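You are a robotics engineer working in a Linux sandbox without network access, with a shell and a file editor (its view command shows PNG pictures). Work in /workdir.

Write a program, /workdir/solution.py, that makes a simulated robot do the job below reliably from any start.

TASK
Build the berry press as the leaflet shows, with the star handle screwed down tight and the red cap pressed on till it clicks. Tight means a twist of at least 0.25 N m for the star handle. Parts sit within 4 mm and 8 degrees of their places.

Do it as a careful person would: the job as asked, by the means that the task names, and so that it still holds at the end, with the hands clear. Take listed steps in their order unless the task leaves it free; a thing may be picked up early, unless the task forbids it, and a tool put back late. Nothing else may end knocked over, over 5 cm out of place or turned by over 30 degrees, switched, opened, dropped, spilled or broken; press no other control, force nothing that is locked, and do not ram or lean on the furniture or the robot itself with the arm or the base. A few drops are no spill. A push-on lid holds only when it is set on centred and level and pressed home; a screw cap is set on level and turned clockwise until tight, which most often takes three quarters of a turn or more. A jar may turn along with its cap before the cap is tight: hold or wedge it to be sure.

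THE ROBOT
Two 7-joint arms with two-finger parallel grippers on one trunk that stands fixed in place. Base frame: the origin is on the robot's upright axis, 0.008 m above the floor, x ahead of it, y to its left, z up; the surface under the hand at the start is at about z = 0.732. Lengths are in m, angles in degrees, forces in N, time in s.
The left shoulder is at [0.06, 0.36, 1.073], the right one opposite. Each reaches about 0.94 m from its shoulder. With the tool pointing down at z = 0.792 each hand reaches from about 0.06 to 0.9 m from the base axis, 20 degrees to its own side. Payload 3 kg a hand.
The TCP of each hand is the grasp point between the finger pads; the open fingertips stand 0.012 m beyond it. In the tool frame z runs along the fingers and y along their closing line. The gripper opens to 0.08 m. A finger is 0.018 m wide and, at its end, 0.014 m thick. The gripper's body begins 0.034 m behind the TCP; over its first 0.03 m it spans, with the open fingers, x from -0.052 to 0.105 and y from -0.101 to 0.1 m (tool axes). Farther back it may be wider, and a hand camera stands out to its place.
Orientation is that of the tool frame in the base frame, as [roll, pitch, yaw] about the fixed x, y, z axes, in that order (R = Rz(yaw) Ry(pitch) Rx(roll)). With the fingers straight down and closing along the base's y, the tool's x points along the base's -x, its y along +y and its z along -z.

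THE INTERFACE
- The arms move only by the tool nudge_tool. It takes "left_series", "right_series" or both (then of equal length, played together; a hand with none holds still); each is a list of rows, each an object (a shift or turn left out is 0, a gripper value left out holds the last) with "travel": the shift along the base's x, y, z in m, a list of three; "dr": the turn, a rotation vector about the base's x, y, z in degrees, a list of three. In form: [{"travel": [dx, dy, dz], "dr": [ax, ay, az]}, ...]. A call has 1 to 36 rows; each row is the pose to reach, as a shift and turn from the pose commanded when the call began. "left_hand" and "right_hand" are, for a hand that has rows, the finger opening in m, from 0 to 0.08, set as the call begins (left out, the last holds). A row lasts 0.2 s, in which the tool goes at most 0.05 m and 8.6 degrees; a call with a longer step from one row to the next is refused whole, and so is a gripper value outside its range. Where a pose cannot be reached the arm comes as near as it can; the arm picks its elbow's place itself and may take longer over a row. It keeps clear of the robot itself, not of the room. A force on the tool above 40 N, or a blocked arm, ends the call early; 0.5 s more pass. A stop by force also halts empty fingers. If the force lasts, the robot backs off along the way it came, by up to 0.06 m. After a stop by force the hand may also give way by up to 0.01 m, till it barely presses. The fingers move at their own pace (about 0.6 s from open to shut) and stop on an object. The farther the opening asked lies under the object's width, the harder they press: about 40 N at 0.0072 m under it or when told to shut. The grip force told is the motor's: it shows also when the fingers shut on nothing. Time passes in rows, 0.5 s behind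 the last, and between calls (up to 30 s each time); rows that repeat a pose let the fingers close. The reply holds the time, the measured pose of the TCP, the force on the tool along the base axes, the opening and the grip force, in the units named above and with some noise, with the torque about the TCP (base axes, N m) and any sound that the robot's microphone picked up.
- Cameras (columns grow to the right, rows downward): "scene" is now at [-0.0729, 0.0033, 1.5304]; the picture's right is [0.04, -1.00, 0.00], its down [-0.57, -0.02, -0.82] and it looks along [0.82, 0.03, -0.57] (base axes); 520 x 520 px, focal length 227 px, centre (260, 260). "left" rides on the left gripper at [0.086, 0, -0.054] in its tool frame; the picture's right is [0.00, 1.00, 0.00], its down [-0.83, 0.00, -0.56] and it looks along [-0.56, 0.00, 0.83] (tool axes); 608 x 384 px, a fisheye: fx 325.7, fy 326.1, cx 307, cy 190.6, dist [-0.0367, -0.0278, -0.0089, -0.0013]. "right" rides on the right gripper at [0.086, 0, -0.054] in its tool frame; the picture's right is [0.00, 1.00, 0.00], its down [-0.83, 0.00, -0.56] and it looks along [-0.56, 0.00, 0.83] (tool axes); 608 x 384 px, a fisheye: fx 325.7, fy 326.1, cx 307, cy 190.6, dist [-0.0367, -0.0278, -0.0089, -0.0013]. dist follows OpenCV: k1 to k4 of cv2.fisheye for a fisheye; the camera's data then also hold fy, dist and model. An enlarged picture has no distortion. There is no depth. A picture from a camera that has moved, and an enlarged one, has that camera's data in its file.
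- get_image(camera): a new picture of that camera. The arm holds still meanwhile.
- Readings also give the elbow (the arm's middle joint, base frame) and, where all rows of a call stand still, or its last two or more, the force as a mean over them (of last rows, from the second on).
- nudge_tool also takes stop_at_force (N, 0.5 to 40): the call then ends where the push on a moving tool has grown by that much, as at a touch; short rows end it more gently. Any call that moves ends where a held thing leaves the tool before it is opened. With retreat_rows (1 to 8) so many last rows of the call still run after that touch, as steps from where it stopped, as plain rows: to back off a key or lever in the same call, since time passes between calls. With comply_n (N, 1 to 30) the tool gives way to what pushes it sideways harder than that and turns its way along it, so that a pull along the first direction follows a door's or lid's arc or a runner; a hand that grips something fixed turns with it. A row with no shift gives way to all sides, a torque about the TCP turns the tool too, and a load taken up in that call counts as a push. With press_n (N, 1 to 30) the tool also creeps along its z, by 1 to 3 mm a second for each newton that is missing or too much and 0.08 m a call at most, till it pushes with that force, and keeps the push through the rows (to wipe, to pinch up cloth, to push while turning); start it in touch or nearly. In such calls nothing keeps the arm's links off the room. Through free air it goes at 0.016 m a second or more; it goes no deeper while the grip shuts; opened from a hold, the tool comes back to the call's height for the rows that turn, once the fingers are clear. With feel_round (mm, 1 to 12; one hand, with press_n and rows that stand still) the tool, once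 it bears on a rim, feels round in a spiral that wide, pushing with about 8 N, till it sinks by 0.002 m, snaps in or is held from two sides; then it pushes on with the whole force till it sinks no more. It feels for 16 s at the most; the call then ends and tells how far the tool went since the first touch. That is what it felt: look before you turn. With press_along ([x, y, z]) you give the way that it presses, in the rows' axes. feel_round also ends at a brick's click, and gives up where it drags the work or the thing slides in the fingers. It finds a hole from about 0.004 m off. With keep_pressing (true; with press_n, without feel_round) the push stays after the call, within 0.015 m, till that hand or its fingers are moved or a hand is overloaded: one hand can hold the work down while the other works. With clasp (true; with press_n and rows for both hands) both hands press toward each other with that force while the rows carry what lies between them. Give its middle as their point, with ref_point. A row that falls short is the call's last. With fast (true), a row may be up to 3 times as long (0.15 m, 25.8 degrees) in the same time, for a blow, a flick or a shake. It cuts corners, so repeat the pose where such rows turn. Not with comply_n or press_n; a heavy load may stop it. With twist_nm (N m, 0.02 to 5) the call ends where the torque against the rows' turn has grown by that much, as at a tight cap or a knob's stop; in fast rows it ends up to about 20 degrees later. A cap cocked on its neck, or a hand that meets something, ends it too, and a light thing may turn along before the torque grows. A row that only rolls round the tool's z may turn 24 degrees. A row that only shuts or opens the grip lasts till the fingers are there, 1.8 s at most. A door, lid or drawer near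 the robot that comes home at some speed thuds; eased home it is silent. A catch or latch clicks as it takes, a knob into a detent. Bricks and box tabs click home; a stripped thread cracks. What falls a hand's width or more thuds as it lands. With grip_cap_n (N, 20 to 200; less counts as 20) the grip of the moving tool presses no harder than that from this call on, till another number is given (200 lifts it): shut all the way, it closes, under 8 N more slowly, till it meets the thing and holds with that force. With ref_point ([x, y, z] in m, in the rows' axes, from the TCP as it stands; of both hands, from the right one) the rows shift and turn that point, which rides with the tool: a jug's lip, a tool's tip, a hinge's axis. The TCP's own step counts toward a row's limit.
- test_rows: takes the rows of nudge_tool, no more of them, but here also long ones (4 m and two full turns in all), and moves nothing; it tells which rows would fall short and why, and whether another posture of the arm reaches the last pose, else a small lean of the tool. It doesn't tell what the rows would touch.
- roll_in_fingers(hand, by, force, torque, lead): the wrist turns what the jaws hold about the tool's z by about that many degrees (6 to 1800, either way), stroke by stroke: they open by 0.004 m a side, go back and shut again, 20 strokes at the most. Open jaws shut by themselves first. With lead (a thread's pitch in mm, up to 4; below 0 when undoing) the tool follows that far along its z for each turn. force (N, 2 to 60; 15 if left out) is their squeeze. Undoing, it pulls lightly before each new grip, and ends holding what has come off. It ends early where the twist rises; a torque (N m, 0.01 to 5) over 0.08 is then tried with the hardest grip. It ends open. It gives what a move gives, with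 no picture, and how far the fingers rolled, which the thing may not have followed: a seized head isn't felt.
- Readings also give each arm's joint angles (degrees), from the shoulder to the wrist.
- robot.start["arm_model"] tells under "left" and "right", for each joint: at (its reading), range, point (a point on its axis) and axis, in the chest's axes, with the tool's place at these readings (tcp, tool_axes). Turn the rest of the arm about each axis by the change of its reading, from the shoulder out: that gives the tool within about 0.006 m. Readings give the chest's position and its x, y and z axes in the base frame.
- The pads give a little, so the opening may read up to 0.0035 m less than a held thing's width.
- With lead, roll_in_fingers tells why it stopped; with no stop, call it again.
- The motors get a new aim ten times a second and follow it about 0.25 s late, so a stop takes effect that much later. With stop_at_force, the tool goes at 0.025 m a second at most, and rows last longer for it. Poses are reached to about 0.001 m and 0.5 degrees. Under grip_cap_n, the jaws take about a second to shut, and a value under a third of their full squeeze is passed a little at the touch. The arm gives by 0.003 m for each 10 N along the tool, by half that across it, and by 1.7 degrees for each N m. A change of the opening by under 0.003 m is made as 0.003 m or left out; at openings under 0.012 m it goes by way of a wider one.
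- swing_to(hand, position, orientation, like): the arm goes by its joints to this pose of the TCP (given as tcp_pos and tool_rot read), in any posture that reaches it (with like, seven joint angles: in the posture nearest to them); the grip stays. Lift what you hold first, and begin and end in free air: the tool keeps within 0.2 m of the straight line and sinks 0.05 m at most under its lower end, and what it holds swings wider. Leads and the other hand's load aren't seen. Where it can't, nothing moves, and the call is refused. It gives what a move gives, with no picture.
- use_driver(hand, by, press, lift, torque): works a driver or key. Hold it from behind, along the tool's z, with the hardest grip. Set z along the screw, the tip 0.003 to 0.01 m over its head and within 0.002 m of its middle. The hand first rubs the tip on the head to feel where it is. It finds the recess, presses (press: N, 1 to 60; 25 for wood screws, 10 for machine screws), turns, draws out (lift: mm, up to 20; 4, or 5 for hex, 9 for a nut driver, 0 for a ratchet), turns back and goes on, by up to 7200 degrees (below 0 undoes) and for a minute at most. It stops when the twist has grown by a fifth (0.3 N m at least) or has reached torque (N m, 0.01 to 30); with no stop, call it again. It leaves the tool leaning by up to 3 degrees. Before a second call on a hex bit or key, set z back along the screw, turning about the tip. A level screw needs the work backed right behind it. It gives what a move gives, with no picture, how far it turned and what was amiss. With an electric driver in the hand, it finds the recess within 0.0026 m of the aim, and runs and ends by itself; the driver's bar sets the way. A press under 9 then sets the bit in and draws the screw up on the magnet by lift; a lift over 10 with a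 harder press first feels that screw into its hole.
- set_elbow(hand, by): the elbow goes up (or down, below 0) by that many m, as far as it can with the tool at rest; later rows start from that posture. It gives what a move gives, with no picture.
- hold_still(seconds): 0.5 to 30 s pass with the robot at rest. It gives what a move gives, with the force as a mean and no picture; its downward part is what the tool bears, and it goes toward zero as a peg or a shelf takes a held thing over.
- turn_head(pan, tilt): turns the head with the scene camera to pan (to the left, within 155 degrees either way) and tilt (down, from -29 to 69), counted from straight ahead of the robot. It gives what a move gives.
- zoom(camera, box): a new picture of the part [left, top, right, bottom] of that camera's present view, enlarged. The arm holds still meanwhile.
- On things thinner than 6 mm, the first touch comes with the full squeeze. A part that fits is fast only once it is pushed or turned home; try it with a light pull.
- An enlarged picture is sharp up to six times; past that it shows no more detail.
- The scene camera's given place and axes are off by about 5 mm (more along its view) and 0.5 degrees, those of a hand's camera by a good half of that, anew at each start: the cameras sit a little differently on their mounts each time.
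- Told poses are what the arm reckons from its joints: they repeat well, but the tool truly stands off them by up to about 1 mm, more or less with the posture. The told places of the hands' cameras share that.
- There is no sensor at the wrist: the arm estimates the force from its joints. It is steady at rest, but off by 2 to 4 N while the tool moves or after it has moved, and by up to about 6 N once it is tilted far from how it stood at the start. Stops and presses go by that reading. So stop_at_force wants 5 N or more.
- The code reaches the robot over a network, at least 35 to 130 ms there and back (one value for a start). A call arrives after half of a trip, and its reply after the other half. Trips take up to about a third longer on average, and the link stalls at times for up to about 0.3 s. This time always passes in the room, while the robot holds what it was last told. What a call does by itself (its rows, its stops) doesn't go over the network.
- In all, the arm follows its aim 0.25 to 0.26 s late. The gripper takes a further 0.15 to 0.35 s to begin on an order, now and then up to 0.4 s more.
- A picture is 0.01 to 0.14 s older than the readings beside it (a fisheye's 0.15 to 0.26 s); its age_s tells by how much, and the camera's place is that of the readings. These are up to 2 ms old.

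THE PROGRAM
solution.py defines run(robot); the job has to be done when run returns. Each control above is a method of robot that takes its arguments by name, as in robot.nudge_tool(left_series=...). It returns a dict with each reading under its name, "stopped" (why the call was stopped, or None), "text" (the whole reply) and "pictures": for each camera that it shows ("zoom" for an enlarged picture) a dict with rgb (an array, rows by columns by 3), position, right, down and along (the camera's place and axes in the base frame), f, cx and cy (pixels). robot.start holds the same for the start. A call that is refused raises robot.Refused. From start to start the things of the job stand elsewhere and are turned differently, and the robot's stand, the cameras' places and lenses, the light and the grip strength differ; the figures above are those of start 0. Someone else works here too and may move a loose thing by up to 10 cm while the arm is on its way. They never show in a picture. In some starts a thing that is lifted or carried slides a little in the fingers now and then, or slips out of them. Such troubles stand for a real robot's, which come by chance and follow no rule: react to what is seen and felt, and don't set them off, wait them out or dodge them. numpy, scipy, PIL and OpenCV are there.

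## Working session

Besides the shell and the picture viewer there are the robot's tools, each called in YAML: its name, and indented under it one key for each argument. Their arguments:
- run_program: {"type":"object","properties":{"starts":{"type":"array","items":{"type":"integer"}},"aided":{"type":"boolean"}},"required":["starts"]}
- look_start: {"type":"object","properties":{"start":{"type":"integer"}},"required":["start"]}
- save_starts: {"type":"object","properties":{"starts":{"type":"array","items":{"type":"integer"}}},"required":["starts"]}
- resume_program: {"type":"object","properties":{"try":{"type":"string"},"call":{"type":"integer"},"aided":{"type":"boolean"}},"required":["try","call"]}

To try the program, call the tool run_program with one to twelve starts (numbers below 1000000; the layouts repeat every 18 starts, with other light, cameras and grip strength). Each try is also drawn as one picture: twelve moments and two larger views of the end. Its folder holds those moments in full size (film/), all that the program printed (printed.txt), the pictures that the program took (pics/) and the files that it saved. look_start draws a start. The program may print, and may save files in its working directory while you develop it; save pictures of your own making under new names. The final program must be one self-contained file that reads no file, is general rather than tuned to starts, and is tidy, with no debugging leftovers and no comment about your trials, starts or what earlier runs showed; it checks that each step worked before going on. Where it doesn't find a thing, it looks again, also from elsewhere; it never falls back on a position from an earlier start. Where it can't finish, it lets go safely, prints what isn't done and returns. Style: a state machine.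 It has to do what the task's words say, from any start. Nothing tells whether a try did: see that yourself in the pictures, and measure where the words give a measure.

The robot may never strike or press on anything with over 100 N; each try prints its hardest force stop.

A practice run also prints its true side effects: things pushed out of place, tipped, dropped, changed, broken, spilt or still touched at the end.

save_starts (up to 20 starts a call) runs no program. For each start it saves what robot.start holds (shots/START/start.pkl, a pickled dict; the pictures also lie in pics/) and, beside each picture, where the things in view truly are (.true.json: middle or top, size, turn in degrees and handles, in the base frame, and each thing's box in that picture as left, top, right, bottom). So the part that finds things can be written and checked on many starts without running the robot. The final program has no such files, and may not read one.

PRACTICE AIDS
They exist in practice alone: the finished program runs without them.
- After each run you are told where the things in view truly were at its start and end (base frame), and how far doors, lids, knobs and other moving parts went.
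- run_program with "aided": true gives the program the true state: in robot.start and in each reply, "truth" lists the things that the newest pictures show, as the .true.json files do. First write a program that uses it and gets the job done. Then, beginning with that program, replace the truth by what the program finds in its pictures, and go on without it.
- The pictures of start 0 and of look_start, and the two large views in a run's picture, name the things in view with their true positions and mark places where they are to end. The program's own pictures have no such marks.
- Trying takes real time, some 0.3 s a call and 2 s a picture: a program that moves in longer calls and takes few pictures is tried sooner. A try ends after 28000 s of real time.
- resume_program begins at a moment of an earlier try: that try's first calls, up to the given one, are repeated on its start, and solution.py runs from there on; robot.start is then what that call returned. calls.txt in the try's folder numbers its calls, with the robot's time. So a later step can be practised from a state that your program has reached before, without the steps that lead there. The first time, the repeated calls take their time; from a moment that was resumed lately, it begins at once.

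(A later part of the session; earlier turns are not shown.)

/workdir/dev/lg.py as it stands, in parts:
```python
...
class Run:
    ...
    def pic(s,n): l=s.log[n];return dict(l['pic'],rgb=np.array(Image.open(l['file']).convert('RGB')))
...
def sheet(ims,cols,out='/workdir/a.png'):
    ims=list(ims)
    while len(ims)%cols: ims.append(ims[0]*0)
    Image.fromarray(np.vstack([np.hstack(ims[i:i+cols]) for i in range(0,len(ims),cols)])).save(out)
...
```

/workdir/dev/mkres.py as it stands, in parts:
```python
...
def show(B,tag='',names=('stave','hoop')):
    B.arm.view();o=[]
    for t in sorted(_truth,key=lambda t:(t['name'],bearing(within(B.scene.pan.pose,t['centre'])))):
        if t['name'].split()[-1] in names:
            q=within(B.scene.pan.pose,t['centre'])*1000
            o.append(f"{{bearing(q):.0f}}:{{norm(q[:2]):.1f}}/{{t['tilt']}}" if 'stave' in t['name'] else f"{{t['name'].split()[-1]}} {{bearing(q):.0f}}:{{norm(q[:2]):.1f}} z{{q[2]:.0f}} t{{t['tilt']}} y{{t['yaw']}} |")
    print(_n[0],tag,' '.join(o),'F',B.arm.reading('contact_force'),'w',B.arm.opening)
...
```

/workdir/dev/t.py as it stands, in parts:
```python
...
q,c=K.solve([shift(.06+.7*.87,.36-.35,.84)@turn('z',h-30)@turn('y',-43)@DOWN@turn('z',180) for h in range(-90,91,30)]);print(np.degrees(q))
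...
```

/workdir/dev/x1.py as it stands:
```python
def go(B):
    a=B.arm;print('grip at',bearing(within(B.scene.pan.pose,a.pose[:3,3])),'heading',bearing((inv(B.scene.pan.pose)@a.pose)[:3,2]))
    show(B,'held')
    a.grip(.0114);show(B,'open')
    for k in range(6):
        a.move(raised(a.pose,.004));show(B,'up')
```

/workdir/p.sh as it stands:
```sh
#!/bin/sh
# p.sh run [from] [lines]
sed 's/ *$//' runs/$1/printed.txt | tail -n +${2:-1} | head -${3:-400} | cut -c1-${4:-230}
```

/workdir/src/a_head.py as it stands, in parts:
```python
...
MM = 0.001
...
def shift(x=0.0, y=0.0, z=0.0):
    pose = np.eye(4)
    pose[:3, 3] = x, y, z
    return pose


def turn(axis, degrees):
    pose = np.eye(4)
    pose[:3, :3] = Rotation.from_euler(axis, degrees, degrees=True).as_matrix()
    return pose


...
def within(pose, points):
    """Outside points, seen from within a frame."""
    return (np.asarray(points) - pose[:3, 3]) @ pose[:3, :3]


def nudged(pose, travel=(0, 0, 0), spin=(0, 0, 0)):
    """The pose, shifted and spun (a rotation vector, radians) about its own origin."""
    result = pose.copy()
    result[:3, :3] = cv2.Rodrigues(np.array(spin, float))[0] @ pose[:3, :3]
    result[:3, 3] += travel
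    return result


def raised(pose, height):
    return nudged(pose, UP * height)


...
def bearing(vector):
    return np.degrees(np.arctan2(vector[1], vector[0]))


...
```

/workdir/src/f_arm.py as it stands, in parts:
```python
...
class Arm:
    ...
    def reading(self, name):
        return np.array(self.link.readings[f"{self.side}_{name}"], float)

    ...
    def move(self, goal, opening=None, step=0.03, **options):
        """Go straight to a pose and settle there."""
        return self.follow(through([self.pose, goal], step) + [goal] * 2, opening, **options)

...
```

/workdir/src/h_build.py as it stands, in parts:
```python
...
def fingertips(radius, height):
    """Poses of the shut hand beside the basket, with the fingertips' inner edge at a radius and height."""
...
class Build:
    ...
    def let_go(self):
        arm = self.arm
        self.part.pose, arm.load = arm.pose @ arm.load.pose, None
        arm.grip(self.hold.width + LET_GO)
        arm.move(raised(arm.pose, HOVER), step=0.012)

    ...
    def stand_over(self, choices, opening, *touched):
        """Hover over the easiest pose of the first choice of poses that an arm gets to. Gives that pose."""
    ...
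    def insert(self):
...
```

```bash
cd /workdir && ./p.sh 019_start5 1 14; head -5 runs/019_start5/calls.txt; wc -l runs/019_start5/calls.txt; ./p.sh 018_start5 14 95
```

```text
grip at -42.35204921360232 heading -135.32468336789492
366 held hoop 16:185.4 z9 t0 y-95.0 | -176:159.7/80 -164:206.0/2 -45:45.7/0 -0:44.5/0 163:155.9/4 167:206.5/5 170:261.7/12 179:47.0/0 F [ 0.1  0.  -0.5] w 0.0
    537.9 # 367 nudge_tool ['stops so far: 1, the hardest at 120 N'] [0.6227, -0.1186, 0.8815] [0.0, 0.2, -0.5] 0.011
368 open hoop 16:185.4 z9 t0 y-95.0 | -176:159.7/80 -164:206.0/2 -45:45.7/0 -0:44.5/0 163:155.9/4 167:206.5/5 170:261.7/12 179:47.0/0 F [ 0.   0.2 -0.5] w 0.011
    539.1 # 369 nudge_tool ['stops so far: 1, the hardest at 120 N'] [0.6228, -0.1183, 0.8859] [1.2, 1.5, 0.0] 0.011
370 up hoop 16:185.4 z9 t0 y-95.0 | -176:159.7/80 -164:206.0/2 -45:45.7/0 -0:44.5/0 163:155.9/4 167:206.5/5 170:261.7/12 179:47.0/0 F [1.2 1.5 0. ] w 0.011
    540.4 # 371 nudge_tool ['stops so far: 1, the hardest at 120 N'] [0.6228, -0.1184, 0.8893] [1.4, -0.1, 0.6] 0.011
372 up hoop 16:185.4 z9 t0 y-95.0 | -176:159.7/80 -164:206.0/2 -45:45.7/0 -0:44.5/0 163:155.9/4 167:206.5/5 170:261.7/12 179:47.0/0 F [ 1.4 -0.1  0.6] w 0.011
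    541.6 # 373 nudge_tool ['stops so far: 1, the hardest at 120 N'] [0.623, -0.1185, 0.8935] [-0.3, 0.1, 0.7] 0.011
374 up hoop 16:185.4 z9 t0 y-95.0 | -176:159.7/80 -164:206.0/2 -45:45.7/0 -0:44.5/0 163:155.9/4 167:206.5/5 170:261.7/12 179:47.0/0 F [-0.3  0.1  0.7] w 0.011
    542.9 # 375 nudge_tool ['stops so far: 1, the hardest at 120 N'] [0.6228, -0.1185, 0.8976] [-1.1, -0.9, 1.4] 0.011
376 up hoop 16:185.4 z9 t0 y-95.0 | -176:159.7/80 -164:206.0/2 -45:45.7/0 -0:44.5/0 163:155.9/4 167:206.5/5 170:261.7/12 179:47.0/0 F [-1.1 -0.9  1.4] w 0.011
    544.1 # 377 nudge_tool ['stops so far: 1, the hardest at 120 N'] [0.6231, -0.1186, 0.9018] [0.8, -0.3, -0.4] 0.011
378 up hoop 16:185.4 z9 t0 y-95.0 | -176:159.7/80 -164:206.0/2 -45:45.7/0 -0:44.5/0 163:155.9/4 167:206.5/5 170:261.7/12 179:47.0/0 F [ 0.8 -0.3 -0.4] w 0.011
1 3.6 s nudge_tool
2 5.9 s nudge_tool
3 6.0 s get_image
4 6.0 s zoom
5 6.1 s zoom
380 runs/019_start5/calls.txt
113.7 # 70 INSERT stave r [ 39  58 -35  66  37  96   8] w 0.0086 cpu 21 cost 0.74 lift 1 hold -1
119.9 # 73 INSPECT stave r [ 40  56 -37  66  37  98   8] w 0.0163 cpu 21
      misfit [0.  1.6 0.1]
      #79 fit pan v2 q0.85 moved [ 0.6 -0.   0. ] [-0.  -0.  -0.1] tilt 0/0 err [ 0.7  0.6 -0.5]
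      #79 fit stave v2 q0.71 moved [0.3 0.1 1.1] [ 0.2 -0.3 -0.4] tilt 0/0 err [ 0.3 -0.2  1. ]
      misfit [0.3 1.5 0.2]
124.5 # 79 APPROACH stave r [ 44  48 -42  81  33  84  -4] w 0.08 cpu 22
      #82 fit stave v1 q0.86 moved [10.4 -1.2 -0.3] [-0.1 -0.1  0.4] tilt 0/0 err [-0.5  1.4  3.1]
      #85 fit stave v2 q0.73 moved [ 0.3 -1.1 -2.9] [ 0.8  0.1 -0.2] tilt 1/0 err [-0.3  0.3  0.2]
135.6 # 85 PICK stave r [  69   44  -31   99  -29   21 -100] w 0.037 cpu 24 cost 0.54 lift 0 hold 0
    143.8 # 89 nudge_tool ['stopped in row 6 (right hand): the held thing left the tool'] [0.6201, 0.1199, 0.8582] [-0.5, 2.1, 0.7] 0.0
pick: the stave is not in the fingers
143.8 # 89 RECOVER stave r [ 68  46 -30  99 -30  18 -97] w 0.0 cpu 24
147.1 # 91 FIND stave r [  68   40  -29  100  -30   23 -100] w 0.0061 cpu 24
      #110 fit stave v2 q0.63 moved [ 0.8  1.1 -0.4] [-1.2 -6.   1. ] tilt 1/0 err [ 0.9 -0.3 -0.1]
      #110 fit stave v2 q0.67 moved [-3.2 -2.1 -0.8] [-3.7  8.   6.1] tilt 178/0 err [ 1.4  0.1 -0.1]
      #110 fit stave v2 q0.70 moved [-2.5  7.6 -0.6] [  6.9  -2.5 -29.6] tilt 179/0 err [ 0.3 -1.9 -0.5]
171.0 # 110 APPROACH stave l [ 10  23  37 124 -83  69 -42] w 0.08 cpu 47
      #113 fit stave v1 q0.91 moved [10.4 -2.1 -1.9] [0.2 0.1 0.1] tilt 0/0 err [0.3 0.2 1.5]
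      #119 fit stave v2 q0.76 moved [ 0.2 -0.3 -0.7] [0.1 0.1 0.3] tilt 0/0 err [ 0.5 -0.   0.8]
210.9 # 119 PICK stave r [  66   49  -26   87  -27   28 -100] w 0.037 cpu 49 cost 0.50 lift 0 hold 0
      #124 fit stave v1 q0.88 moved [0.1 0.9 0.2] [-0.1  0.1  0.1] tilt 0/0 err [ 0.1 -0.5  0.7]
      #124 fit stave v1 q0.87 moved [-0.1  0.7  0.3] [-0.2  0.2  0.6] tilt 1/0 err [ 0.1 -0.3  0.5]
219.7 # 124 CARRY stave r [  66   51  -26   87  -27   26 -100] w 0.0089 cpu 49
      #127 fit stave v1 q0.87 moved [0.3 0.1 0.2] [-0.   0.2 -0. ] tilt 0/0 err [ 0.4 -0.3  1.5]
      #127 fit stave v1 q0.89 moved [0.1 0.  0.8] [-0.   0.8  0.1] tilt 1/0 err [ 0.6 -0.4  1. ]
      #127 fit pan v1 q0.85 moved [0.4 0.7 0.2] [-0.   0.  -0.1] tilt 0/0 err [ 0.8  0.4 -0.4]
225.7 # 128 INSERT stave r [ 67  37 -38 115 -28  34 -72] w 0.0089 cpu 50 cost 0.55 lift 1 hold -1
232.0 # 131 INSPECT stave r [ 67  33 -39 115 -30  38 -72] w 0.016 cpu 50
      misfit [0.4 1.1 0.1]
      #137 fit pan v2 q0.84 moved [-0.2 -0.5 -0.1] [-0.  0. -0.] tilt 0/0 err [ 0.6 -0.1 -0.4]
      #137 fit stave v2 q0.72 moved [ 0.  -0.1 -0.3] [ 0.6 -0.1  0.2] tilt 1/0 err [ 0.5  0.3 -0.3]
      misfit [0.2 0.1 0.7]
236.5 # 137 APPROACH stave r [ 77  22 -44 129 -39  38 -63] w 0.08 cpu 51
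      #140 fit stave v1 q0.82 moved [11.  -2.  -1.4] [-0.2  0.6 -0.2] tilt 1/0 err [ 0.3 -0.2  2. ]
      #143 fit stave v2 q0.78 moved [ 0.1 -0.7 -1.8] [ 0.4 -0.3  0.4] tilt 0/0 err [ 0.4 -0.8  0.2]
243.4 # 143 PICK stave r [  60   36  -22  107  -28   21 -106] w 0.0367 cpu 52 cost 0.34 lift 0 hold 4
      #148 fit stave v1 q0.92 moved [ 0.2  0.5 -0.1] [-0.   0.2  0.1] tilt 0/0 err [-0.3 -0.1  0.4]
      #148 fit stave v1 q0.92 moved [ 0.6  0.3 -0.2] [0.  0.5 0.4] tilt 0/0 err [ 0.  -0.   0.7]
252.0 # 148 CARRY stave r [  59   38  -22  107  -30   19 -104] w 0.0089 cpu 52
      #152 fit stave v1 q0.93 moved [ 0.  -0.1 -0.1] [-0.1  0.1 -0. ] tilt 0/0 err [ 0.9 -0.5  0.8]
      #152 fit stave v1 q0.94 moved [ 0.2  0.  -0.2] [-0.2  0.3 -0.2] tilt 0/0 err [ 1.  -0.5  1. ]
      #152 fit pan v1 q0.92 moved [0.  0.4 0.1] [-0. -0.  0.] tilt 0/0 err [ 0.6  0.3 -0.3]
    263.8 # 153 test_rows ['right hand would fall short: row 6, 7, 8, 9, 10, 11, 12, 13, 14, 15, 16, 17, 18, 19, 20, 21, 22, 23, 24, 25, 26, 27, 28, 29 (row 6: joint 7 at its end'] None None None
    263.8 # 154 test_rows ['right hand would fall short: row 7, 8, 9, 10, 11, 12, 13, 14, 15, 16, 17, 18, 19, 20, 21, 22, 23, 24, 25, 26, 27, 28, 29, 30 (row 7: joint 7 at its en'] None None None
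    263.8 # 155 test_rows ['right hand would fall short: row 6, 7, 8, 9, 10, 11, 12, 13, 14, 15, 16, 17, 18, 19, 20, 21, 22, 23, 24, 25, 26, 27, 28, 29, 30 (row 6: joint 7 at its'] None None None
    263.8 # 156 test_rows ['right hand would fall short: row 7, 8, 9, 10, 11, 12, 13, 14, 15, 16, 17, 18, 19, 20, 21, 22, 23, 24, 25, 26, 27, 28, 29, 30, 31 (row 7: joint 7 at it'] None None None
    263.8 # 157 test_rows ['right hand would fall short: row 6, 7, 8, 9, 10, 11, 12, 13, 14, 15, 16, 17, 18, 19, 20, 21, 22, 23, 24, 25, 26, 27, 28, 29, 30, 31 (row 6: joint 7 at'] None None None
    263.8 # 158 test_rows ['right hand would fall short: row 7, 8, 9, 10, 11, 12, 13, 14, 15, 16, 17, 18, 19, 20, 21, 22, 23, 24, 25, 26, 27, 28, 29, 30, 31, 32 (row 7: joint 7 a'] None None None
carry: swing_to was refused: it found no way there; nothing moved
267.5 # 159 RECOVER stave r [ 91  41 -87 109  70  55 119] w 0.0089 cpu 54
267.5 # 159 CARRY stave r [ 91  41 -87 109  70  55 119] w 0.0089 cpu 54
    267.5 # 160 test_rows ['right hand would fall short: row 2, 3, 4, 5, 6, 7, 8, 9, 10, 11, 12, 13, 14, 15, 16, 17, 18, 19, 20, 21, 22, 23, 24, 25, 26, 27 (row 2: joint 7 at its'] None None None
    267.5 # 161 test_rows ['right hand would fall short: row 2, 3, 4, 5, 6, 7, 8, 9, 10, 11, 12, 13, 14, 15, 16, 17, 18, 19, 20, 21, 22, 23, 24, 25, 26, 27 (row 2: joint 7 at its'] None None None
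    267.5 # 162 test_rows ['right hand would fall short: row 2, 3, 4, 5, 6, 7, 8, 9, 10, 11, 12, 13, 14, 15, 16, 17, 18, 19, 20, 21, 22, 23, 24, 25, 26, 27, 28 (row 2: joint 7 at'] None None None
    267.5 # 163 test_rows ['right hand would fall short: row 2, 3, 4, 5, 6, 7, 8, 9, 10, 11, 12, 13, 14, 15, 16, 17, 18, 19, 20, 21, 22, 23, 24, 25, 26, 27, 28 (row 2: joint 7 at'] None None None
    267.5 # 164 test_rows ['right hand would fall short: row 3, 4, 5, 6, 7, 8, 9, 10, 11, 12, 13, 14, 15, 16, 17, 18, 19, 20, 21, 22, 23, 24, 25, 26, 27, 28, 29, 30 (row 3: joint'] None None None
    267.5 # 165 test_rows ['right hand would fall short: row 3, 4, 5, 6, 7, 8, 9, 10, 11, 12, 13, 14, 15, 16, 17, 18, 19, 20, 21, 22, 23, 24, 25, 26, 27, 28, 29, 30 (row 3: joint'] None None None
carry: swing_to was refused: it found no way there; nothing moved
269.2 # 166 RECOVER stave r [ 91  41 -87 109  70  55 119] w 0.0089 cpu 54
269.2 # 166 CARRY stave r [ 91  41 -87 109  70  55 119] w 0.0089 cpu 54
    269.2 # 167 test_rows ['right hand would fall short: row 2, 3, 4, 5, 6, 7, 8, 9, 10, 11, 12, 13, 14, 15, 16, 17, 18, 19, 20, 21, 22, 23, 24, 25, 26, 27 (row 2: joint 7 at its'] None None None
    269.2 # 168 test_rows ['right hand would fall short: row 2, 3, 4, 5, 6, 7, 8, 9, 10, 11, 12, 13, 14, 15, 16, 17, 18, 19, 20, 21, 22, 23, 24, 25, 26, 27 (row 2: joint 7 at its'] None None None
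    269.2 # 169 test_rows ['right hand would fall short: row 2, 3, 4, 5, 6, 7, 8, 9, 10, 11, 12, 13, 14, 15, 16, 17, 18, 19, 20, 21, 22, 23, 24, 25, 26, 27, 28 (row 2: joint 7 at'] None None None
    269.2 # 170 test_rows ['right hand would fall short: row 2, 3, 4, 5, 6, 7, 8, 9, 10, 11, 12, 13, 14, 15, 16, 17, 18, 19, 20, 21, 22, 23, 24, 25, 26, 27, 28 (row 2: joint 7 at'] None None None
    269.2 # 171 test_rows ['right hand would fall short: row 3, 4, 5, 6, 7, 8, 9, 10, 11, 12, 13, 14, 15, 16, 17, 18, 19, 20, 21, 22, 23, 24, 25, 26, 27, 28, 29, 30 (row 3: joint'] None None None
    269.2 # 172 test_rows ['right hand would fall short: row 3, 4, 5, 6, 7, 8, 9, 10, 11, 12, 13, 14, 15, 16, 17, 18, 19, 20, 21, 22, 23, 24, 25, 26, 27, 28, 29, 30 (row 3: joint'] None None None
carry: swing_to was refused: it found no way there; nothing moved
270.9 # 173 RECOVER stave r [ 91  41 -87 109  70  55 119] w 0.0089 cpu 54
270.9 # 173 PARK stave r [ 91  41 -87 109  70  55 119] w 0.0089 cpu 54
    270.9 # 174 test_rows ['right hand would fall short: row 2, 3, 4, 5, 6, 7, 8, 9, 10, 11, 12, 13, 14, 15 (row 2: joint 7 at its end (1 is at the shoulder); short by 0.026 m an'] None None None
    270.9 # 175 test_rows ['right hand would fall short: row 2, 3, 4, 5, 6, 7, 8, 9, 10, 11, 12, 13, 14, 15 (row 2: joint 7 at its end (1 is at the shoulder); short by 0.03 m and'] None None None
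    270.9 # 176 test_rows ['right hand would fall short: row 2, 3, 4, 5, 6, 7, 8, 9, 10, 11, 12, 13, 14, 15 (row 2: joint 7 at its end (1 is at the shoulder); short by 0.026 m an'] None None None
    270.9 # 177 test_rows ['right hand would fall short: row 2, 3, 4, 5, 6, 7, 8, 9, 10, 11, 12, 13, 14, 15 (row 2: joint 7 at its end (1 is at the shoulder); short by 0.032 m an'] None None None
    270.9 # 178 test_rows ['right hand would fall short: row 3, 4, 5, 6, 7, 8, 9, 10, 11, 12, 13, 14, 15, 16, 17 (row 3: joint 7 at its end (1 is at the shoulder); short by 0.032'] None None None
    270.9 # 179 test_rows ['right hand would fall short: row 3, 4, 5, 6, 7, 8, 9, 10, 11, 12, 13, 14, 15, 16, 17 (row 3: joint 7 at its end (1 is at the shoulder); short by 0.037'] None None None
park: swing_to was refused: it found no way there; nothing moved
272.6 # 180 RECOVER stave r [ 91  41 -87 109  70  55 119] w 0.0089 cpu 54
272.6 # 180 CARRY stave r [ 91  41 -87 109  70  55 119] w 0.0089 cpu 54
    272.6 # 181 test_rows ['right hand would fall short: row 2, 3, 4, 5, 6, 7, 8, 9, 10, 11, 12, 13, 14, 15, 16, 17, 18, 19, 20, 21, 22, 23, 24, 25, 26, 27 (row 2: joint 7 at its'] None None None
    272.6 # 182 test_rows ['right hand would fall short: row 2, 3, 4, 5, 6, 7, 8, 9, 10, 11, 12, 13, 14, 15, 16, 17, 18, 19, 20, 21, 22, 23, 24, 25, 26, 27 (row 2: joint 7 at its'] None None None
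    272.6 # 183 test_rows ['right hand would fall short: row 2, 3, 4, 5, 6, 7, 8, 9, 10, 11, 12, 13, 14, 15, 16, 17, 18, 19, 20, 21, 22, 23, 24, 25, 26, 27, 28 (row 2: joint 7 at'] None None None
    272.6 # 184 test_rows ['right hand would fall short: row 2, 3, 4, 5, 6, 7, 8, 9, 10, 11, 12, 13, 14, 15, 16, 17, 18, 19, 20, 21, 22, 23, 24, 25, 26, 27, 28 (row 2: joint 7 at'] None None None
    272.6 # 185 test_rows ['right hand would fall short: row 3, 4, 5, 6, 7, 8, 9, 10, 11, 12, 13, 14, 15, 16, 17, 18, 19, 20, 21, 22, 23, 24, 25, 26, 27, 28, 29, 30 (row 3: joint'] None None None
    272.6 # 186 test_rows ['right hand would fall short: row 3, 4, 5, 6, 7, 8, 9, 10, 11, 12, 13, 14, 15, 16, 17, 18, 19, 20, 21, 22, 23, 24, 25, 26, 27, 28, 29, 30 (row 3: joint'] None None None
carry: swing_to was refused: it found no way there; nothing moved
274.2 # 187 RECOVER stave r [ 91  41 -87 109  70  55 119] w 0.0089 cpu 55
274.2 # 187 CARRY stave r [ 91  41 -87 109  70  55 119] w 0.0089 cpu 55
    274.2 # 188 test_rows ['right hand would fall short: row 2, 3, 4, 5, 6, 7, 8, 9, 10, 11, 12, 13, 14, 15, 16, 17, 18, 19, 20, 21, 22, 23, 24, 25, 26, 27 (row 2: joint 7 at its'] None None None
    274.2 # 189 test_rows ['right hand would fall short: row 2, 3, 4, 5, 6, 7, 8, 9, 10, 11, 12, 13, 14, 15, 16, 17, 18, 19, 20, 21, 22, 23, 24, 25, 26, 27 (row 2: joint 7 at its'] None None None
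    274.2 # 190 test_rows ['right hand would fall short: row 2, 3, 4, 5, 6, 7, 8, 9, 10, 11, 12, 13, 14, 15, 16, 17, 18, 19, 20, 21, 22, 23, 24, 25, 26, 27, 28 (row 2: joint 7 at'] None None None
    274.2 # 191 test_rows ['right hand would fall short: row 2, 3, 4, 5, 6, 7, 8, 9, 10, 11, 12, 13, 14, 15, 16, 17, 18, 19, 20, 21, 22, 23, 24, 25, 26, 27, 28 (row 2: joint 7 at'] None None None
    274.2 # 192 test_rows ['right hand would fall short: row 3, 4, 5, 6, 7, 8, 9, 10, 11, 12, 13, 14, 15, 16, 17, 18, 19, 20, 21, 22, 23, 24, 25, 26, 27, 28, 29, 30 (row 3: joint'] None None None
    274.2 # 193 test_rows ['right hand would fall short: row 3, 4, 5, 6, 7, 8, 9, 10, 11, 12, 13, 14, 15, 16, 17, 18, 19, 20, 21, 22, 23, 24, 25, 26, 27, 28, 29, 30 (row 3: joint'] None None None
    280.8 # 195 swing_to [] [0.6186, -0.0674, 1.1001] [1.1, -0.4, 0.1] 0.0089
```

```bash
cd /workdir && sed -n '273,279p' runs/018_start3/calls.txt; grep -c 'stopped' runs/018_start3/printed.txt; python dev/mkres.py 018_start3 276 dev/x1.py
```

```text
273 439.3 s nudge_tool
274 439.3 s get_image
275 440.9 s nudge_tool
276 442.5 s nudge_tool
277 444.3 s nudge_tool
278 446.3 s nudge_tool
279 446.5 s test_rows
0
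```

resume_program:
  try: "runs/018_start3"
  call: 276
  aided: true

```text
start 3: the program ran to its end; ended at 452 s after 15 calls; force stops 0; side effects: none; picture: runs/020_start3/film.png
truly, at the start (base frame, m): berry press pan middle [0.696, 0.09, 0.827], turned -92.0 degrees; oak stave middle [0.757, 0.233, 0.787], turned -92.0 degrees; oak stave middle [0.759, 0.285, 0.787], turned -92.0 degrees; oak stave middle [0.76, 0.337, 0.787], turned -92.0 degrees; oak stave middle [0.762, 0.389, 0.787], turned -92.0 degrees; oak stave middle [0.657, 0.236, 0.787], turned -92.0 degrees; oak stave middle [0.659, 0.288, 0.787], turned -92.0 degrees; oak stave middle [0.66, 0.34, 0.787], turned -92.0 degrees; oak stave middle [0.662, 0.392, 0.787], turned -92.0 degrees; basket hoop middle [0.781, -0.109, 0.751], turned -7.0 degrees; pressing plate middle [0.713, -0.266, 0.763], turned -81.0 degrees; spacer block middle [0.575, -0.043, 0.764], turned 61.0 degrees; thrust washer middle [0.658, -0.078, 0.747], turned 77.0 degrees; star handle middle [0.593, -0.212, 0.754], turned 15.0 degrees; spindle cap middle [0.699, 0.318, 0.752], turned -85.0 degrees; berry press leaflet middle [0.964, -0.173, 0.865], turned -93.0 degrees
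truly, at the end (base frame, m): berry press pan middle [0.696, 0.09, 0.827], turned -92.0 degrees; oak stave middle [0.663, 0.091, 0.799], turned 178.0 degrees; oak stave middle [0.741, 0.121, 0.799], turned -135.0 degrees; oak stave middle [0.709, 0.136, 0.799], turned -92.0 degrees; oak stave middle [0.676, 0.123, 0.799], turned -47.0 degrees; oak stave middle [0.753, 0.088, 0.799], turned -2.0 degrees; oak stave middle [0.739, 0.056, 0.799], turned 133.0 degrees; oak stave middle [0.707, 0.046, 0.799], turned 88.0 degrees; oak stave middle [0.675, 0.06, 0.799], turned 43.0 degrees; basket hoop middle [0.711, 0.093, 0.844], turned 18.0 degrees; pressing plate middle [0.713, -0.266, 0.763], turned -81.0 degrees; spacer block middle [0.575, -0.043, 0.764], turned 61.0 degrees; thrust washer middle [0.658, -0.078, 0.747], turned 77.0 degrees; star handle middle [0.593, -0.212, 0.754], turned 15.0 degrees; spindle cap middle [0.699, 0.318, 0.752], turned -85.0 degrees; press parts board middle [0.703, 0.09, 0.744], turned -92.0 degrees
```

```bash
cd /workdir; ./p.sh 020_start3 1 14
```

```text
grip at -16.852892943457448 heading 74.70726252595124
277 held hoop 161:0.6 z107 t1 y19.0 | -180:46.6/0 -135:46.2/0 -90:46.8/0 -46:45.5/0 -1:45.5/0 45:45.7/0 90:45.2/0 136:46.5/0 F [ 0.7  1.  -1.7] w 0.0044
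279 open hoop 140:4.8 z103 t3 y18.0 | -180:46.6/0 -135:46.2/0 -90:44.8/3 -46:44.1/3 1:43.4/3 45:45.7/0 90:45.2/0 135:45.8/0 F [0.9 1.9 1.3] w 0.0116
281 up hoop 140:4.8 z102 t3 y18.0 | -180:46.6/0 -135:46.2/0 -90:44.8/3 -46:44.1/3 1:43.4/3 45:45.7/0 90:45.2/0 135:45.8/0 F [0.6 0.1 0.2] w 0.0114
283 up hoop 140:4.8 z102 t3 y18.0 | -180:46.6/0 -135:46.2/0 -90:44.8/3 -46:44.1/3 1:43.4/3 45:45.7/0 90:45.2/0 135:45.8/0 F [ 0.8  0.4 -0.3] w 0.0114
285 up hoop 140:4.8 z102 t3 y18.0 | -180:46.6/0 -135:46.2/0 -90:44.8/3 -46:44.1/3 1:43.4/3 45:45.7/0 90:45.2/0 135:45.8/0 F [-0.1  1.2  0. ] w 0.0114
287 up hoop 140:4.8 z102 t3 y18.0 | -180:46.6/0 -135:46.2/0 -90:44.8/3 -46:44.1/3 1:43.4/3 45:45.7/0 90:45.2/0 135:45.8/0 F [ 0.6  1.  -0.8] w 0.0114
289 up hoop 140:4.8 z102 t3 y18.0 | -180:46.6/0 -135:46.2/0 -90:44.8/3 -46:44.1/3 1:43.4/3 45:45.7/0 90:45.2/0 135:45.8/0 F [-0.4  1.5 -0.1] w 0.0114
291 up hoop 140:4.8 z102 t3 y18.0 | -180:46.6/0 -135:46.2/0 -90:44.8/3 -46:44.1/3 1:43.4/3 45:45.7/0 90:45.2/0 135:45.8/0 F [ 0.2  0.8 -0.1] w 0.0114
```

```bash
cd /workdir && cat > dev/x1.py <<'E'
def tru(B,n='hoop'):
    t=[t for t in _truth if t['name'].split()[-1]==n][0];return within(B.scene.pan.pose,t['centre'])
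def go(B):
    a=B.arm;S=B.scene;P=S.pan.pose
    show(B,'held');print('T',a.reading('torque'))
    B.let_go();show(B,'open')
    hoop=B.part;q=tru(B);hoop.pose=P@shift(*q)
    side=turn('z',bearing(q))
    r0=.0574+norm(q[:2])+.003
    tool=B.stand_over([[P@side@t for t in fingertips(r0,q[2]-.003)]],0,hoop)
    a=B.arm;a.move(tool);show(B,'beside')
    inw=-(P@side)[:3,0]
    for k in range(1,12):
        a.move(nudged(tool,k*MM*inw));show(B,f'in {(r0-k*MM)*1000:.1f}')
E
python dev/mkres.py 018_start3 276 dev/x1.py
```

```text
(no output)
```

resume_program:
  try: "runs/018_start3"
  call: 276
  aided: true

```text
start 3: the program ran to its end; ended at 477 s after 33 calls; force stops 0; side effects: bp hoop is still touched; picture: runs/021_start3/film.png
truly, at the start (base frame, m): berry press pan middle [0.696, 0.09, 0.827], turned -92.0 degrees; oak stave middle [0.757, 0.233, 0.787], turned -92.0 degrees; oak stave middle [0.759, 0.285, 0.787], turned -92.0 degrees; oak stave middle [0.76, 0.337, 0.787], turned -92.0 degrees; oak stave middle [0.762, 0.389, 0.787], turned -92.0 degrees; oak stave middle [0.657, 0.236, 0.787], turned -92.0 degrees; oak stave middle [0.659, 0.288, 0.787], turned -92.0 degrees; oak stave middle [0.66, 0.34, 0.787], turned -92.0 degrees; oak stave middle [0.662, 0.392, 0.787], turned -92.0 degrees; basket hoop middle [0.781, -0.109, 0.751], turned -7.0 degrees; pressing plate middle [0.713, -0.266, 0.763], turned -81.0 degrees; spacer block middle [0.575, -0.043, 0.764], turned 61.0 degrees; thrust washer middle [0.658, -0.078, 0.747], turned 77.0 degrees; star handle middle [0.593, -0.212, 0.754], turned 15.0 degrees; spindle cap middle [0.699, 0.318, 0.752], turned -85.0 degrees; berry press leaflet middle [0.964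, -0.173, 0.865], turned -93.0 degrees
truly, at the end (base frame, m): berry press pan middle [0.696, 0.09, 0.827], turned -92.0 degrees; oak stave middle [0.662, 0.091, 0.799], turned 178.0 degrees; oak stave middle [0.741, 0.121, 0.799], turned -135.0 degrees; oak stave middle [0.709, 0.136, 0.799], turned -92.0 degrees; oak stave middle [0.676, 0.123, 0.799], turned -47.0 degrees; oak stave middle [0.753, 0.088, 0.799], turned -2.0 degrees; oak stave middle [0.739, 0.056, 0.799], turned 133.0 degrees; oak stave middle [0.706, 0.046, 0.799], turned 88.0 degrees; oak stave middle [0.673, 0.058, 0.799], turned 43.0 degrees; basket hoop middle [0.705, 0.087, 0.849], turned 18.0 degrees; pressing plate middle [0.713, -0.266, 0.763], turned -81.0 degrees; spacer block middle [0.575, -0.043, 0.764], turned 61.0 degrees; thrust washer middle [0.658, -0.078, 0.747], turned 77.0 degrees; star handle middle [0.592, -0.212, 0.754], turned 15.0 degrees; spindle cap middle [0.699, 0.318, 0.752], turned -85.0 degrees; press parts board middle [0.703, 0.09, 0.744], turned -92.0 degrees
```

```bash
cd /workdir; ./p.sh 021_start3 1 24
```

```text
277 held hoop 161:0.6 z107 t1 y19.0 | -180:46.6/0 -135:46.2/0 -90:46.8/0 -46:45.5/0 -1:45.5/0 45:45.7/0 90:45.2/0 136:46.5/0 F [ 0.7  1.  -1.7] w 0.0044
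T [-0.1  0.2  0.1]
280 open hoop 140:4.8 z102 t3 y18.0 | -180:46.6/0 -135:46.2/0 -90:44.8/3 -46:44.1/3 1:43.4/3 45:45.7/0 90:45.2/0 135:45.8/0 F [ 1.4  0.7 -1.4] w 0.0114
287 beside hoop 140:4.8 z102 t3 y18.0 | -180:46.6/0 -135:46.2/0 -90:44.8/3 -46:44.1/3 1:43.4/3 45:45.7/0 90:45.2/0 135:45.8/0 F [ 0.1 -1.2  0.1] w 0.0
289 in 64.2 hoop 140:4.8 z102 t3 y18.0 | -180:46.6/0 -135:46.2/0 -90:44.8/3 -46:44.1/3 1:43.4/3 45:45.7/0 90:45.2/0 135:45.8/0 F [ 0.4 -0.5  0.9] w 0.0
291 in 63.2 hoop 140:4.8 z102 t3 y18.0 | -180:46.6/0 -135:46.2/0 -90:44.8/3 -46:44.1/3 1:43.4/3 45:45.7/0 90:45.2/0 135:45.8/0 F [0.3 0.7 0.7] w 0.0
293 in 62.2 hoop 140:4.8 z102 t3 y18.0 | -180:46.6/0 -135:46.2/0 -90:44.8/3 -46:44.1/3 1:43.4/3 45:45.7/0 90:45.2/0 135:45.8/0 F [0.4 0.2 1.4] w 0.0
295 in 61.2 hoop 140:4.8 z103 t3 y18.0 | -180:46.6/0 -135:46.2/0 -90:44.8/2 -46:44.1/3 1:43.4/3 45:45.7/0 90:45.2/0 135:45.8/0 F [ 1.8 -0.3  1.1] w 0.0
297 in 60.2 hoop 144:2.0 z104 t1 y18.0 | -180:46.6/0 -135:46.2/0 -90:44.8/2 -46:45.5/2 1:43.4/3 45:45.7/0 90:45.2/0 135:45.8/0 F [1.  0.9 1.2] w 0.0
299 in 59.2 hoop 144:2.0 z104 t1 y18.0 | -180:46.6/0 -135:46.2/0 -90:44.8/2 -46:45.5/2 1:43.4/3 45:45.7/0 90:45.2/0 135:45.8/0 F [0.9 0.9 1.6] w 0.0
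301 in 58.2 hoop 161:0.6 z105 t1 y18.0 | -180:46.6/0 -135:46.2/0 -90:44.8/2 -46:45.5/0 1:43.4/3 45:45.7/0 90:45.2/0 135:45.8/0 F [ 0.8  0.5 -0.3] w 0.0
303 in 57.2 hoop -60:0.9 z105 t1 y18.0 | -180:46.6/0 -135:46.2/0 -90:44.8/2 -45:46.1/0 1:43.4/3 45:45.7/0 90:45.2/0 135:45.8/0 F [ 0.5  0.2 -0.2] w 0.0
305 in 56.2 hoop -50:2.3 z106 t2 y18.0 | -180:46.6/0 -135:46.2/0 -90:45.8/2 -46:46.9/1 1:43.4/3 45:45.7/0 90:45.2/0 135:45.8/0 F [ 1.9 -0.1  1.6] w 0.0
307 in 55.2 hoop -50:2.3 z106 t2 y18.0 | -180:46.6/0 -135:46.2/0 -90:45.8/1 -46:46.9/1 1:43.4/3 45:45.7/0 90:45.2/0 135:45.8/0 F [0.4 0.6 0.9] w 0.0
309 in 54.2 hoop -47:3.7 z107 t3 y18.0 | -180:46.6/0 -135:46.2/0 -90:45.8/1 -46:46.9/2 -1:43.5/3 45:45.7/0 90:45.2/0 135:45.8/0 F [1.9 0.5 0.2] w 0.0
```

```bash
cd /workdir && ls runs | tr '\n' ' '; ls runs/018_start3 | head -20; ls *.py dev/*.py | tr '\n' ' '; grep -n -i "hoop" runs/0{0,1}*/printed.txt | grep -v '^runs/01[789]' | cut -c1-200 | head -30
```

```text
002_start0 003_start0 005_start0 008_start0 009_start3 010_start3 011_start3 012_start3 013_start1 013_start2 014_start10 014_start12 014_start13 014_start14 014_start2 014_start4 014_start47 014_start5 014_start6 014_start7 014_start8 014_start9 015_start0 015_start1 015_start2 015_start3 015_start5 015_start7 016_start0 016_start3 017_start0 017_start1 017_start2 017_start3 017_start5 017_start7 018_start0 018_start1 018_start3 018_start5 019_start5 020_start3 021_start3 calls.txt
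film
film.png
fits.pkl
log.pkl
pics
printed.txt
solution.py
dev/collect.py dev/d2.py dev/d3.py dev/data.py dev/debug.py dev/dry.py dev/kin.py dev/lg.py dev/meas.py dev/meas2.py dev/mech.py dev/mkres.py dev/p0_head.py dev/t.py dev/t0.py dev/t1.py dev/t10.py dev/t2.py dev/t3.py dev/t4.py dev/t5.py dev/t6.py dev/t7.py dev/t8.py dev/t9.py dev/v1.py dev/x1.py ed.py exlib.py mont.py solution.py tab.py tab2.py tab3.py runs/003_start0/printed.txt:21:[{'name': 'berry press pan', 'centre': [0.654, 0.003, 0.826], 'size': [0.168, 0.192, 0.17], 'yaw': -84.0, 'tilt': 0, 'foot_top_z': [0.741, 0.911]}, {'name': 'oak stave',
runs/003_start0/printed.txt:23:[{'name': 'berry press pan', 'centre': [0.654, 0.003, 0.826], 'size': [0.168, 0.192, 0.17], 'yaw': -84.0, 'tilt': 0, 'foot_top_z': [0.741, 0.911]}, {'name': 'oak stave',
runs/005_start0/printed.txt:22:[{'name': 'berry press pan', 'centre': [0.654, 0.003, 0.827], 'size': [0.168, 0.192, 0.17], 'yaw': -84.0, 'tilt': 0, 'foot_top_z': [0.741, 0.912]}, {'name': 'oak stave',
runs/011_start3/printed.txt:120:   > basket hoop [  2.   2. 117.] 4.0 0
runs/011_start3/printed.txt:132:   > basket hoop [  3.   1. 105.] 4.0 1
runs/011_start3/printed.txt:145:   > basket hoop [ 4.  0. 75.] 2.0 1
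runs/011_start3/printed.txt:163:   > basket hoop [ 4.  0. 75.] 2.0 1
runs/011_start3/printed.txt:176:   > basket hoop [ 3.  1. 76.] 2.0 2
runs/011_start3/printed.txt:190:   > basket hoop [ 3.  0. 75.] 2.0 2
runs/011_start3/printed.txt:209:   > basket hoop [ 3.  0. 75.] 2.0 2
runs/011_start3/printed.txt:223:   > basket hoop [ 3.  0. 75.] 2.0 2
runs/011_start3/printed.txt:238:   > basket hoop [ 2. -1. 75.] 2.0 2
runs/011_start3/printed.txt:258:   > basket hoop [ 2. -1. 75.] 2.0 0
runs/011_start3/printed.txt:273:   > basket hoop [ 2. -1. 75.] 2.0 0
runs/011_start3/printed.txt:289:   > basket hoop [ 2. -1. 75.] 2.0 0
runs/011_start3/printed.txt:310:   > basket hoop [ 2. -1. 75.] 2.0 0
runs/011_start3/printed.txt:326:   > basket hoop [ 2. -1. 75.] 2.0 0
runs/011_start3/printed.txt:343:   > basket hoop [ 2. -1. 75.] 2.0 0
runs/015_start0/printed.txt:25:Not done: stave, stave, stave, stave, stave, stave, stave, stave, hoop, pressing plate, spacer, washer, star handle, red cap
runs/015_start1/printed.txt:25:Not done: stave, stave, stave, stave, stave, stave, stave, stave, hoop, pressing plate, spacer, washer, star handle, red cap
runs/015_start2/printed.txt:25:Not done: stave, stave, stave, stave, stave, stave, stave, stave, hoop, pressing plate, spacer, washer, star handle, red cap
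runs/015_start3/printed.txt:25:Not done: stave, stave, stave, stave, stave, stave, stave, stave, hoop, pressing plate, spacer, washer, star handle, red cap
runs/015_start5/printed.txt:25:Not done: stave, stave, stave, stave, stave, stave, stave, stave, hoop, pressing plate, spacer, washer, star handle, red cap
runs/015_start7/printed.txt:25:Not done: stave, stave, stave, stave, stave, stave, stave, stave, hoop, pressing plate, spacer, washer, star handle, red cap
runs/016_start0/printed.txt:29:Not done: stave, stave, stave, stave, stave, stave, stave, stave, hoop, pressing plate, spacer, washer, star handle, red cap
runs/016_start3/printed.txt:71:Not done: stave, stave, stave, stave, stave, hoop, pressing plate, spacer, washer, star handle, red cap
```

```bash
cd /workdir && grep -n -i -B2 -A22 "def.*hoop\|'hoop'" dev/mech.py | cut -c1-220 | head -70; sed -n 108,146p runs/011_start3/printed.txt | cut -c1-170
```

```text
70-        if k in(0,3,7): rep()
71-    L.travel(shift(.42,.5,1.05)@tilt(0,0,0),1.0)
72:    G=shift(*T['hoop']['centre'])
73-    G=best(R,[G@turn('z',a)@shift(0,-.0562,.011)@tilt(0,43) for a in range(-45,60,15)])
74-    R.travel(raised(G,.03),z0+.2,w=.025);R.line(G,step=.01);R.grip(0);R.line(raised(G,.03),step=.01,hold=3)
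75-    S=best(R,[PAN@turn('z',a)@shift(0,-.0562,.102+.02)@tilt(0,43) for a in range(0,360,15)])
76-    R.travel(raised(S,.005),z0+.23);rep();robot.get_image(camera='right')
77-    R.line(raised(S,-.006),step=.004,stop_at_force=8,tag='insert');rep()
78-    R.grip(.016);R.line(raised(S,.1));rep()
79-    for n,h,top,end in(('plate',.013,.034,.114),('block',.014,.036,.114),('washer',.011,.016,.133),('handle',.006,.018,.155)):
80-        G=shift(*T[n]['centre'])@shift(0,0,h)
81-        G=best(R,[G@tilt(a,43) for a in (range(-45,60,15) if n!='handle' else T[n]['yaw']+30+np.arange(6)*60)])
82-        R.travel(raised(G,.04),z0+.22,w=T[n]['size'][0]+.02 if n!='plate' else .05);R.line(G,step=.01);R.grip(0);R.line(raised(G,.03),step=.01,hold=3)
83-        S=best(R,[PAN@shift(0,0,.17+top)@tilt(a,43) for a in range(0,360,15)])
84-        R.travel(raised(S,.005),z0+.23);rep();robot.get_image(camera='right')
85-        R.line(raised(S,end-.17-top),step=.004,stop_at_force=8,tag='insert '+n);rep();robot.get_image(camera='right')
86-        R.grip(float(R.rd('width'))+.012);R.line(raised(S,.01));rep()
87-    R.travel(shift(.42,-.5,1.05)@tilt(0,0,0),1.0)
88-    print(' '*2500)
 197.4 r [0.7415, -0.1479, 0.7918] [179.9, -43.2, -44.8] F [-0.2, 0.9, -4.2] T [-0.13, 0.01, 0.15] w 0.0044 33.4 q [23, 49, 1, 92, -68, 44, -59] None [] @err [-0.2 -0.8  
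test [0.2739862] [ 43.  35.  -3.  90. -51.  53. -77.] 14 every row is in reach
travel 200.9 r [0.6788, 0.042, 0.8701] [-179.5, -43.0, -32.3] F [1.2, 1.5, -1.2] T [-0.11, 0.29, 0.05] w 0.0044 33.2 q [34, 44, 8, 88, -64, 52, -66] None [] @err [-0.6 -0
   > berry press pan [ -0. -12.  85.] -92.0 0
   > oak stave [-46.  -1.  57.] -92.0 0
   > oak stave [-32. -33.  57.] -47.0 0
   > oak stave [  0. -46.  57.] 178.0 0
   > oak stave [ 33. -33.  57.] -137.0 0
   > oak stave [46.  1. 57.] 88.0 0
   > oak stave [32. 33. 57.] 133.0 0
   > oak stave [ 0. 45. 57.] -2.0 0
   > oak stave [-33.  32.  57.] 43.0 0
   > basket hoop [  2.   2. 117.] 4.0 0
   > press parts board [-0. -5.  2.] -92.0 0
insert 202.4 r [0.6777, 0.0413, 0.8574] [-179.6, -42.9, -32.3] F [0.9, 0.2, 1.8] T [0.12, 0.26, 0.09] w 0.0044 33.3 q [34, 46, 8, 88, -65, 52, -65] None [] @err [0.5 0.6 
   > berry press pan [ -0. -12.  85.] -92.0 0
   > oak stave [-45.  -1.  57.] -92.0 2
   > oak stave [-31. -32.  57.] -47.0 2
   > oak stave [  0. -46.  57.] 178.0 1
   > oak stave [ 33. -33.  57.] -137.0 0
   > oak stave [46.  1. 57.] 88.0 0
   > oak stave [32. 33. 57.] 133.0 0
   > oak stave [ 0. 45. 57.] -2.0 0
   > oak stave [-33.  32.  57.] 43.0 0
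   > basket hoop [  3.   1. 105.] 4.0 1
   > press parts board [-0. -5.  2.] -92.0 0
grip 204.3 r [0.6777, 0.041, 0.8575] [179.9, -43.1, -32.0] F [1.6, 0.0, 2.4] T [0.08, 0.25, 0.07] w 0.0164 0.1 q [34, 46, 8, 87, -65, 52, -65] None [] @err [ 0.   0.3 -0.
 205.5 r [0.6786, 0.0419, 0.9635] [179.8, -43.0, -31.9] F [1.7, -1.1, 0.2] T [0.16, 0.27, 0.16] w 0.0164 0.2 q [32, 36, 10, 89, -59, 58, -73] None [] @err [-0.4  0.   0.5
   > berry press pan [ -0. -12.  85.] -92.0 0
   > oak stave [-44.  -1.  57.] -92.0 4
   > oak stave [-31. -32.  57.] -47.0 4
   > oak stave [  0. -44.  57.] 178.0 3
   > oak stave [ 32. -33.  57.] -137.0 1
   > oak stave [46.  1. 57.] 88.0 0
   > oak stave [31. 32. 57.] 133.0 2
   > oak stave [ 0. 45. 57.] -2.0 2
   > oak stave [-32.  31.  57.] 43.0 4
   > basket hoop [ 4.  0. 75.] 2.0 1
   > press parts board [-0. -5.  2.] -92.0 0
```

```bash
cd /workdir && cat > dev/v1.py <<'E'
import sys;sys.path.insert(0,'dev')
from lg import *
ims=[]
for r,ns in (('020_start3',(277,279)),('021_start3',(287,303))):
    R=Run(r)
    for n in ns: ims.append(R.pic(n)['rgb'][::-1,::-1])
sheet(ims,2)
E
python dev/v1.py
```

```text
(no output)
```

View /workdir/a.png

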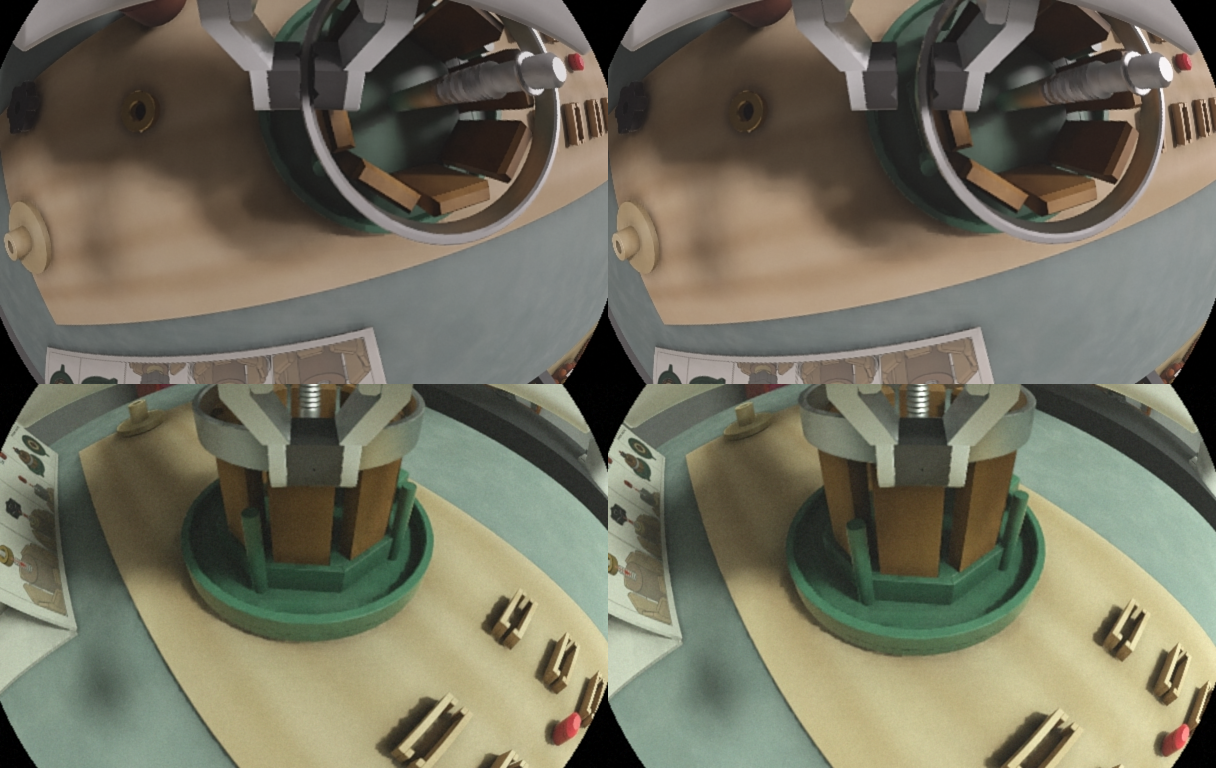

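```bash
cd /workdir && cat > dev/x1.py <<'E'
def tru(B,n='hoop'):
    t=[t for t in _truth if t['name'].split()[-1]==n][0];return within(B.scene.pan.pose,t['centre'])
def go(B):
    a=B.arm;S=B.scene;P=S.pan.pose
    B.let_go();show(B,'open')
    hoop=B.part
    for b in (-46,134,44):
        q=tru(B);hoop.pose=P@shift(*q)
        side=turn('z',b)
        r0=.054+q@side[:3,0]
        tool=B.stand_over([[P@side@t for t in list(fingertips(r0,.083))[:1]],[P@side@t for t in fingertips(r0,.083)]],0,hoop)
        a=B.arm;print('side',b,r0)
        for z in np.arange(q[2]+.014,.0825,-.003):
            r=a.move(raised(tool,z-.083),stop_at_force=15,step=.003);show(B,f'z {z*1000:.0f}')
            if a.reading('contact_force')[2]>20: break
        a.move(raised(tool,.05));show(B,'up')
E
python dev/mkres.py 018_start3 276 dev/x1.py
```

```text
(no output)
```

resume_program:
  try: "runs/018_start3"
  call: 276
  aided: true

```text
start 3: the program ran to its end; ended at 494 s after 35 calls; force stops 0; side effects: none; picture: runs/022_start3/film.png
truly, at the start (base frame, m): berry press pan middle [0.696, 0.09, 0.827], turned -92.0 degrees; oak stave middle [0.757, 0.233, 0.787], turned -92.0 degrees; oak stave middle [0.759, 0.285, 0.787], turned -92.0 degrees; oak stave middle [0.76, 0.337, 0.787], turned -92.0 degrees; oak stave middle [0.762, 0.389, 0.787], turned -92.0 degrees; oak stave middle [0.657, 0.236, 0.787], turned -92.0 degrees; oak stave middle [0.659, 0.288, 0.787], turned -92.0 degrees; oak stave middle [0.66, 0.34, 0.787], turned -92.0 degrees; oak stave middle [0.662, 0.392, 0.787], turned -92.0 degrees; basket hoop middle [0.781, -0.109, 0.751], turned -7.0 degrees; pressing plate middle [0.713, -0.266, 0.763], turned -81.0 degrees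; spacer block middle [0.575, -0.043, 0.764], turned 61.0 degrees; thrust washer middle [0.658, -0.078, 0.747], turned 77.0 degrees; star handle middle [0.593, -0.212, 0.754], turned 15.0 degrees; spindle cap middle [0.699, 0.318, 0.752], turned -85.0 degrees; berry press leaflet middle [0.964, -0.173, 0.865], turned -93.0 degrees
truly, at the end (base frame, m): berry press pan middle [0.696, 0.09, 0.827], turned -92.0 degrees; oak stave middle [0.663, 0.091, 0.799], turned 178.0 degrees; oak stave middle [0.741, 0.121, 0.799], turned -135.0 degrees; oak stave middle [0.709, 0.134, 0.799], turned -92.0 degrees; oak stave middle [0.677, 0.122, 0.799], turned -47.0 degrees; oak stave middle [0.752, 0.088, 0.799], turned -2.0 degrees; oak stave middle [0.739, 0.056, 0.799], turned 133.0 degrees; oak stave middle [0.706, 0.044, 0.799], turned 88.0 degrees; oak stave middle [0.675, 0.06, 0.799], turned 43.0 degrees; basket hoop middle [0.709, 0.087, 0.817], turned 18.0 degrees; pressing plate middle [0.713, -0.266, 0.763], turned -81.0 degrees; spacer block middle [0.575, -0.043, 0.764], turned 61.0 degrees; thrust washer middle [0.658, -0.078, 0.747], turned 77.0 degrees; star handle middle [0.593, -0.212, 0.754], turned 15.0 degrees; spindle cap middle [0.699, 0.318, 0.752], turned -85.0 degrees; press parts board middle [0.703, 0.09, 0.744], turned -92.0 degrees
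```

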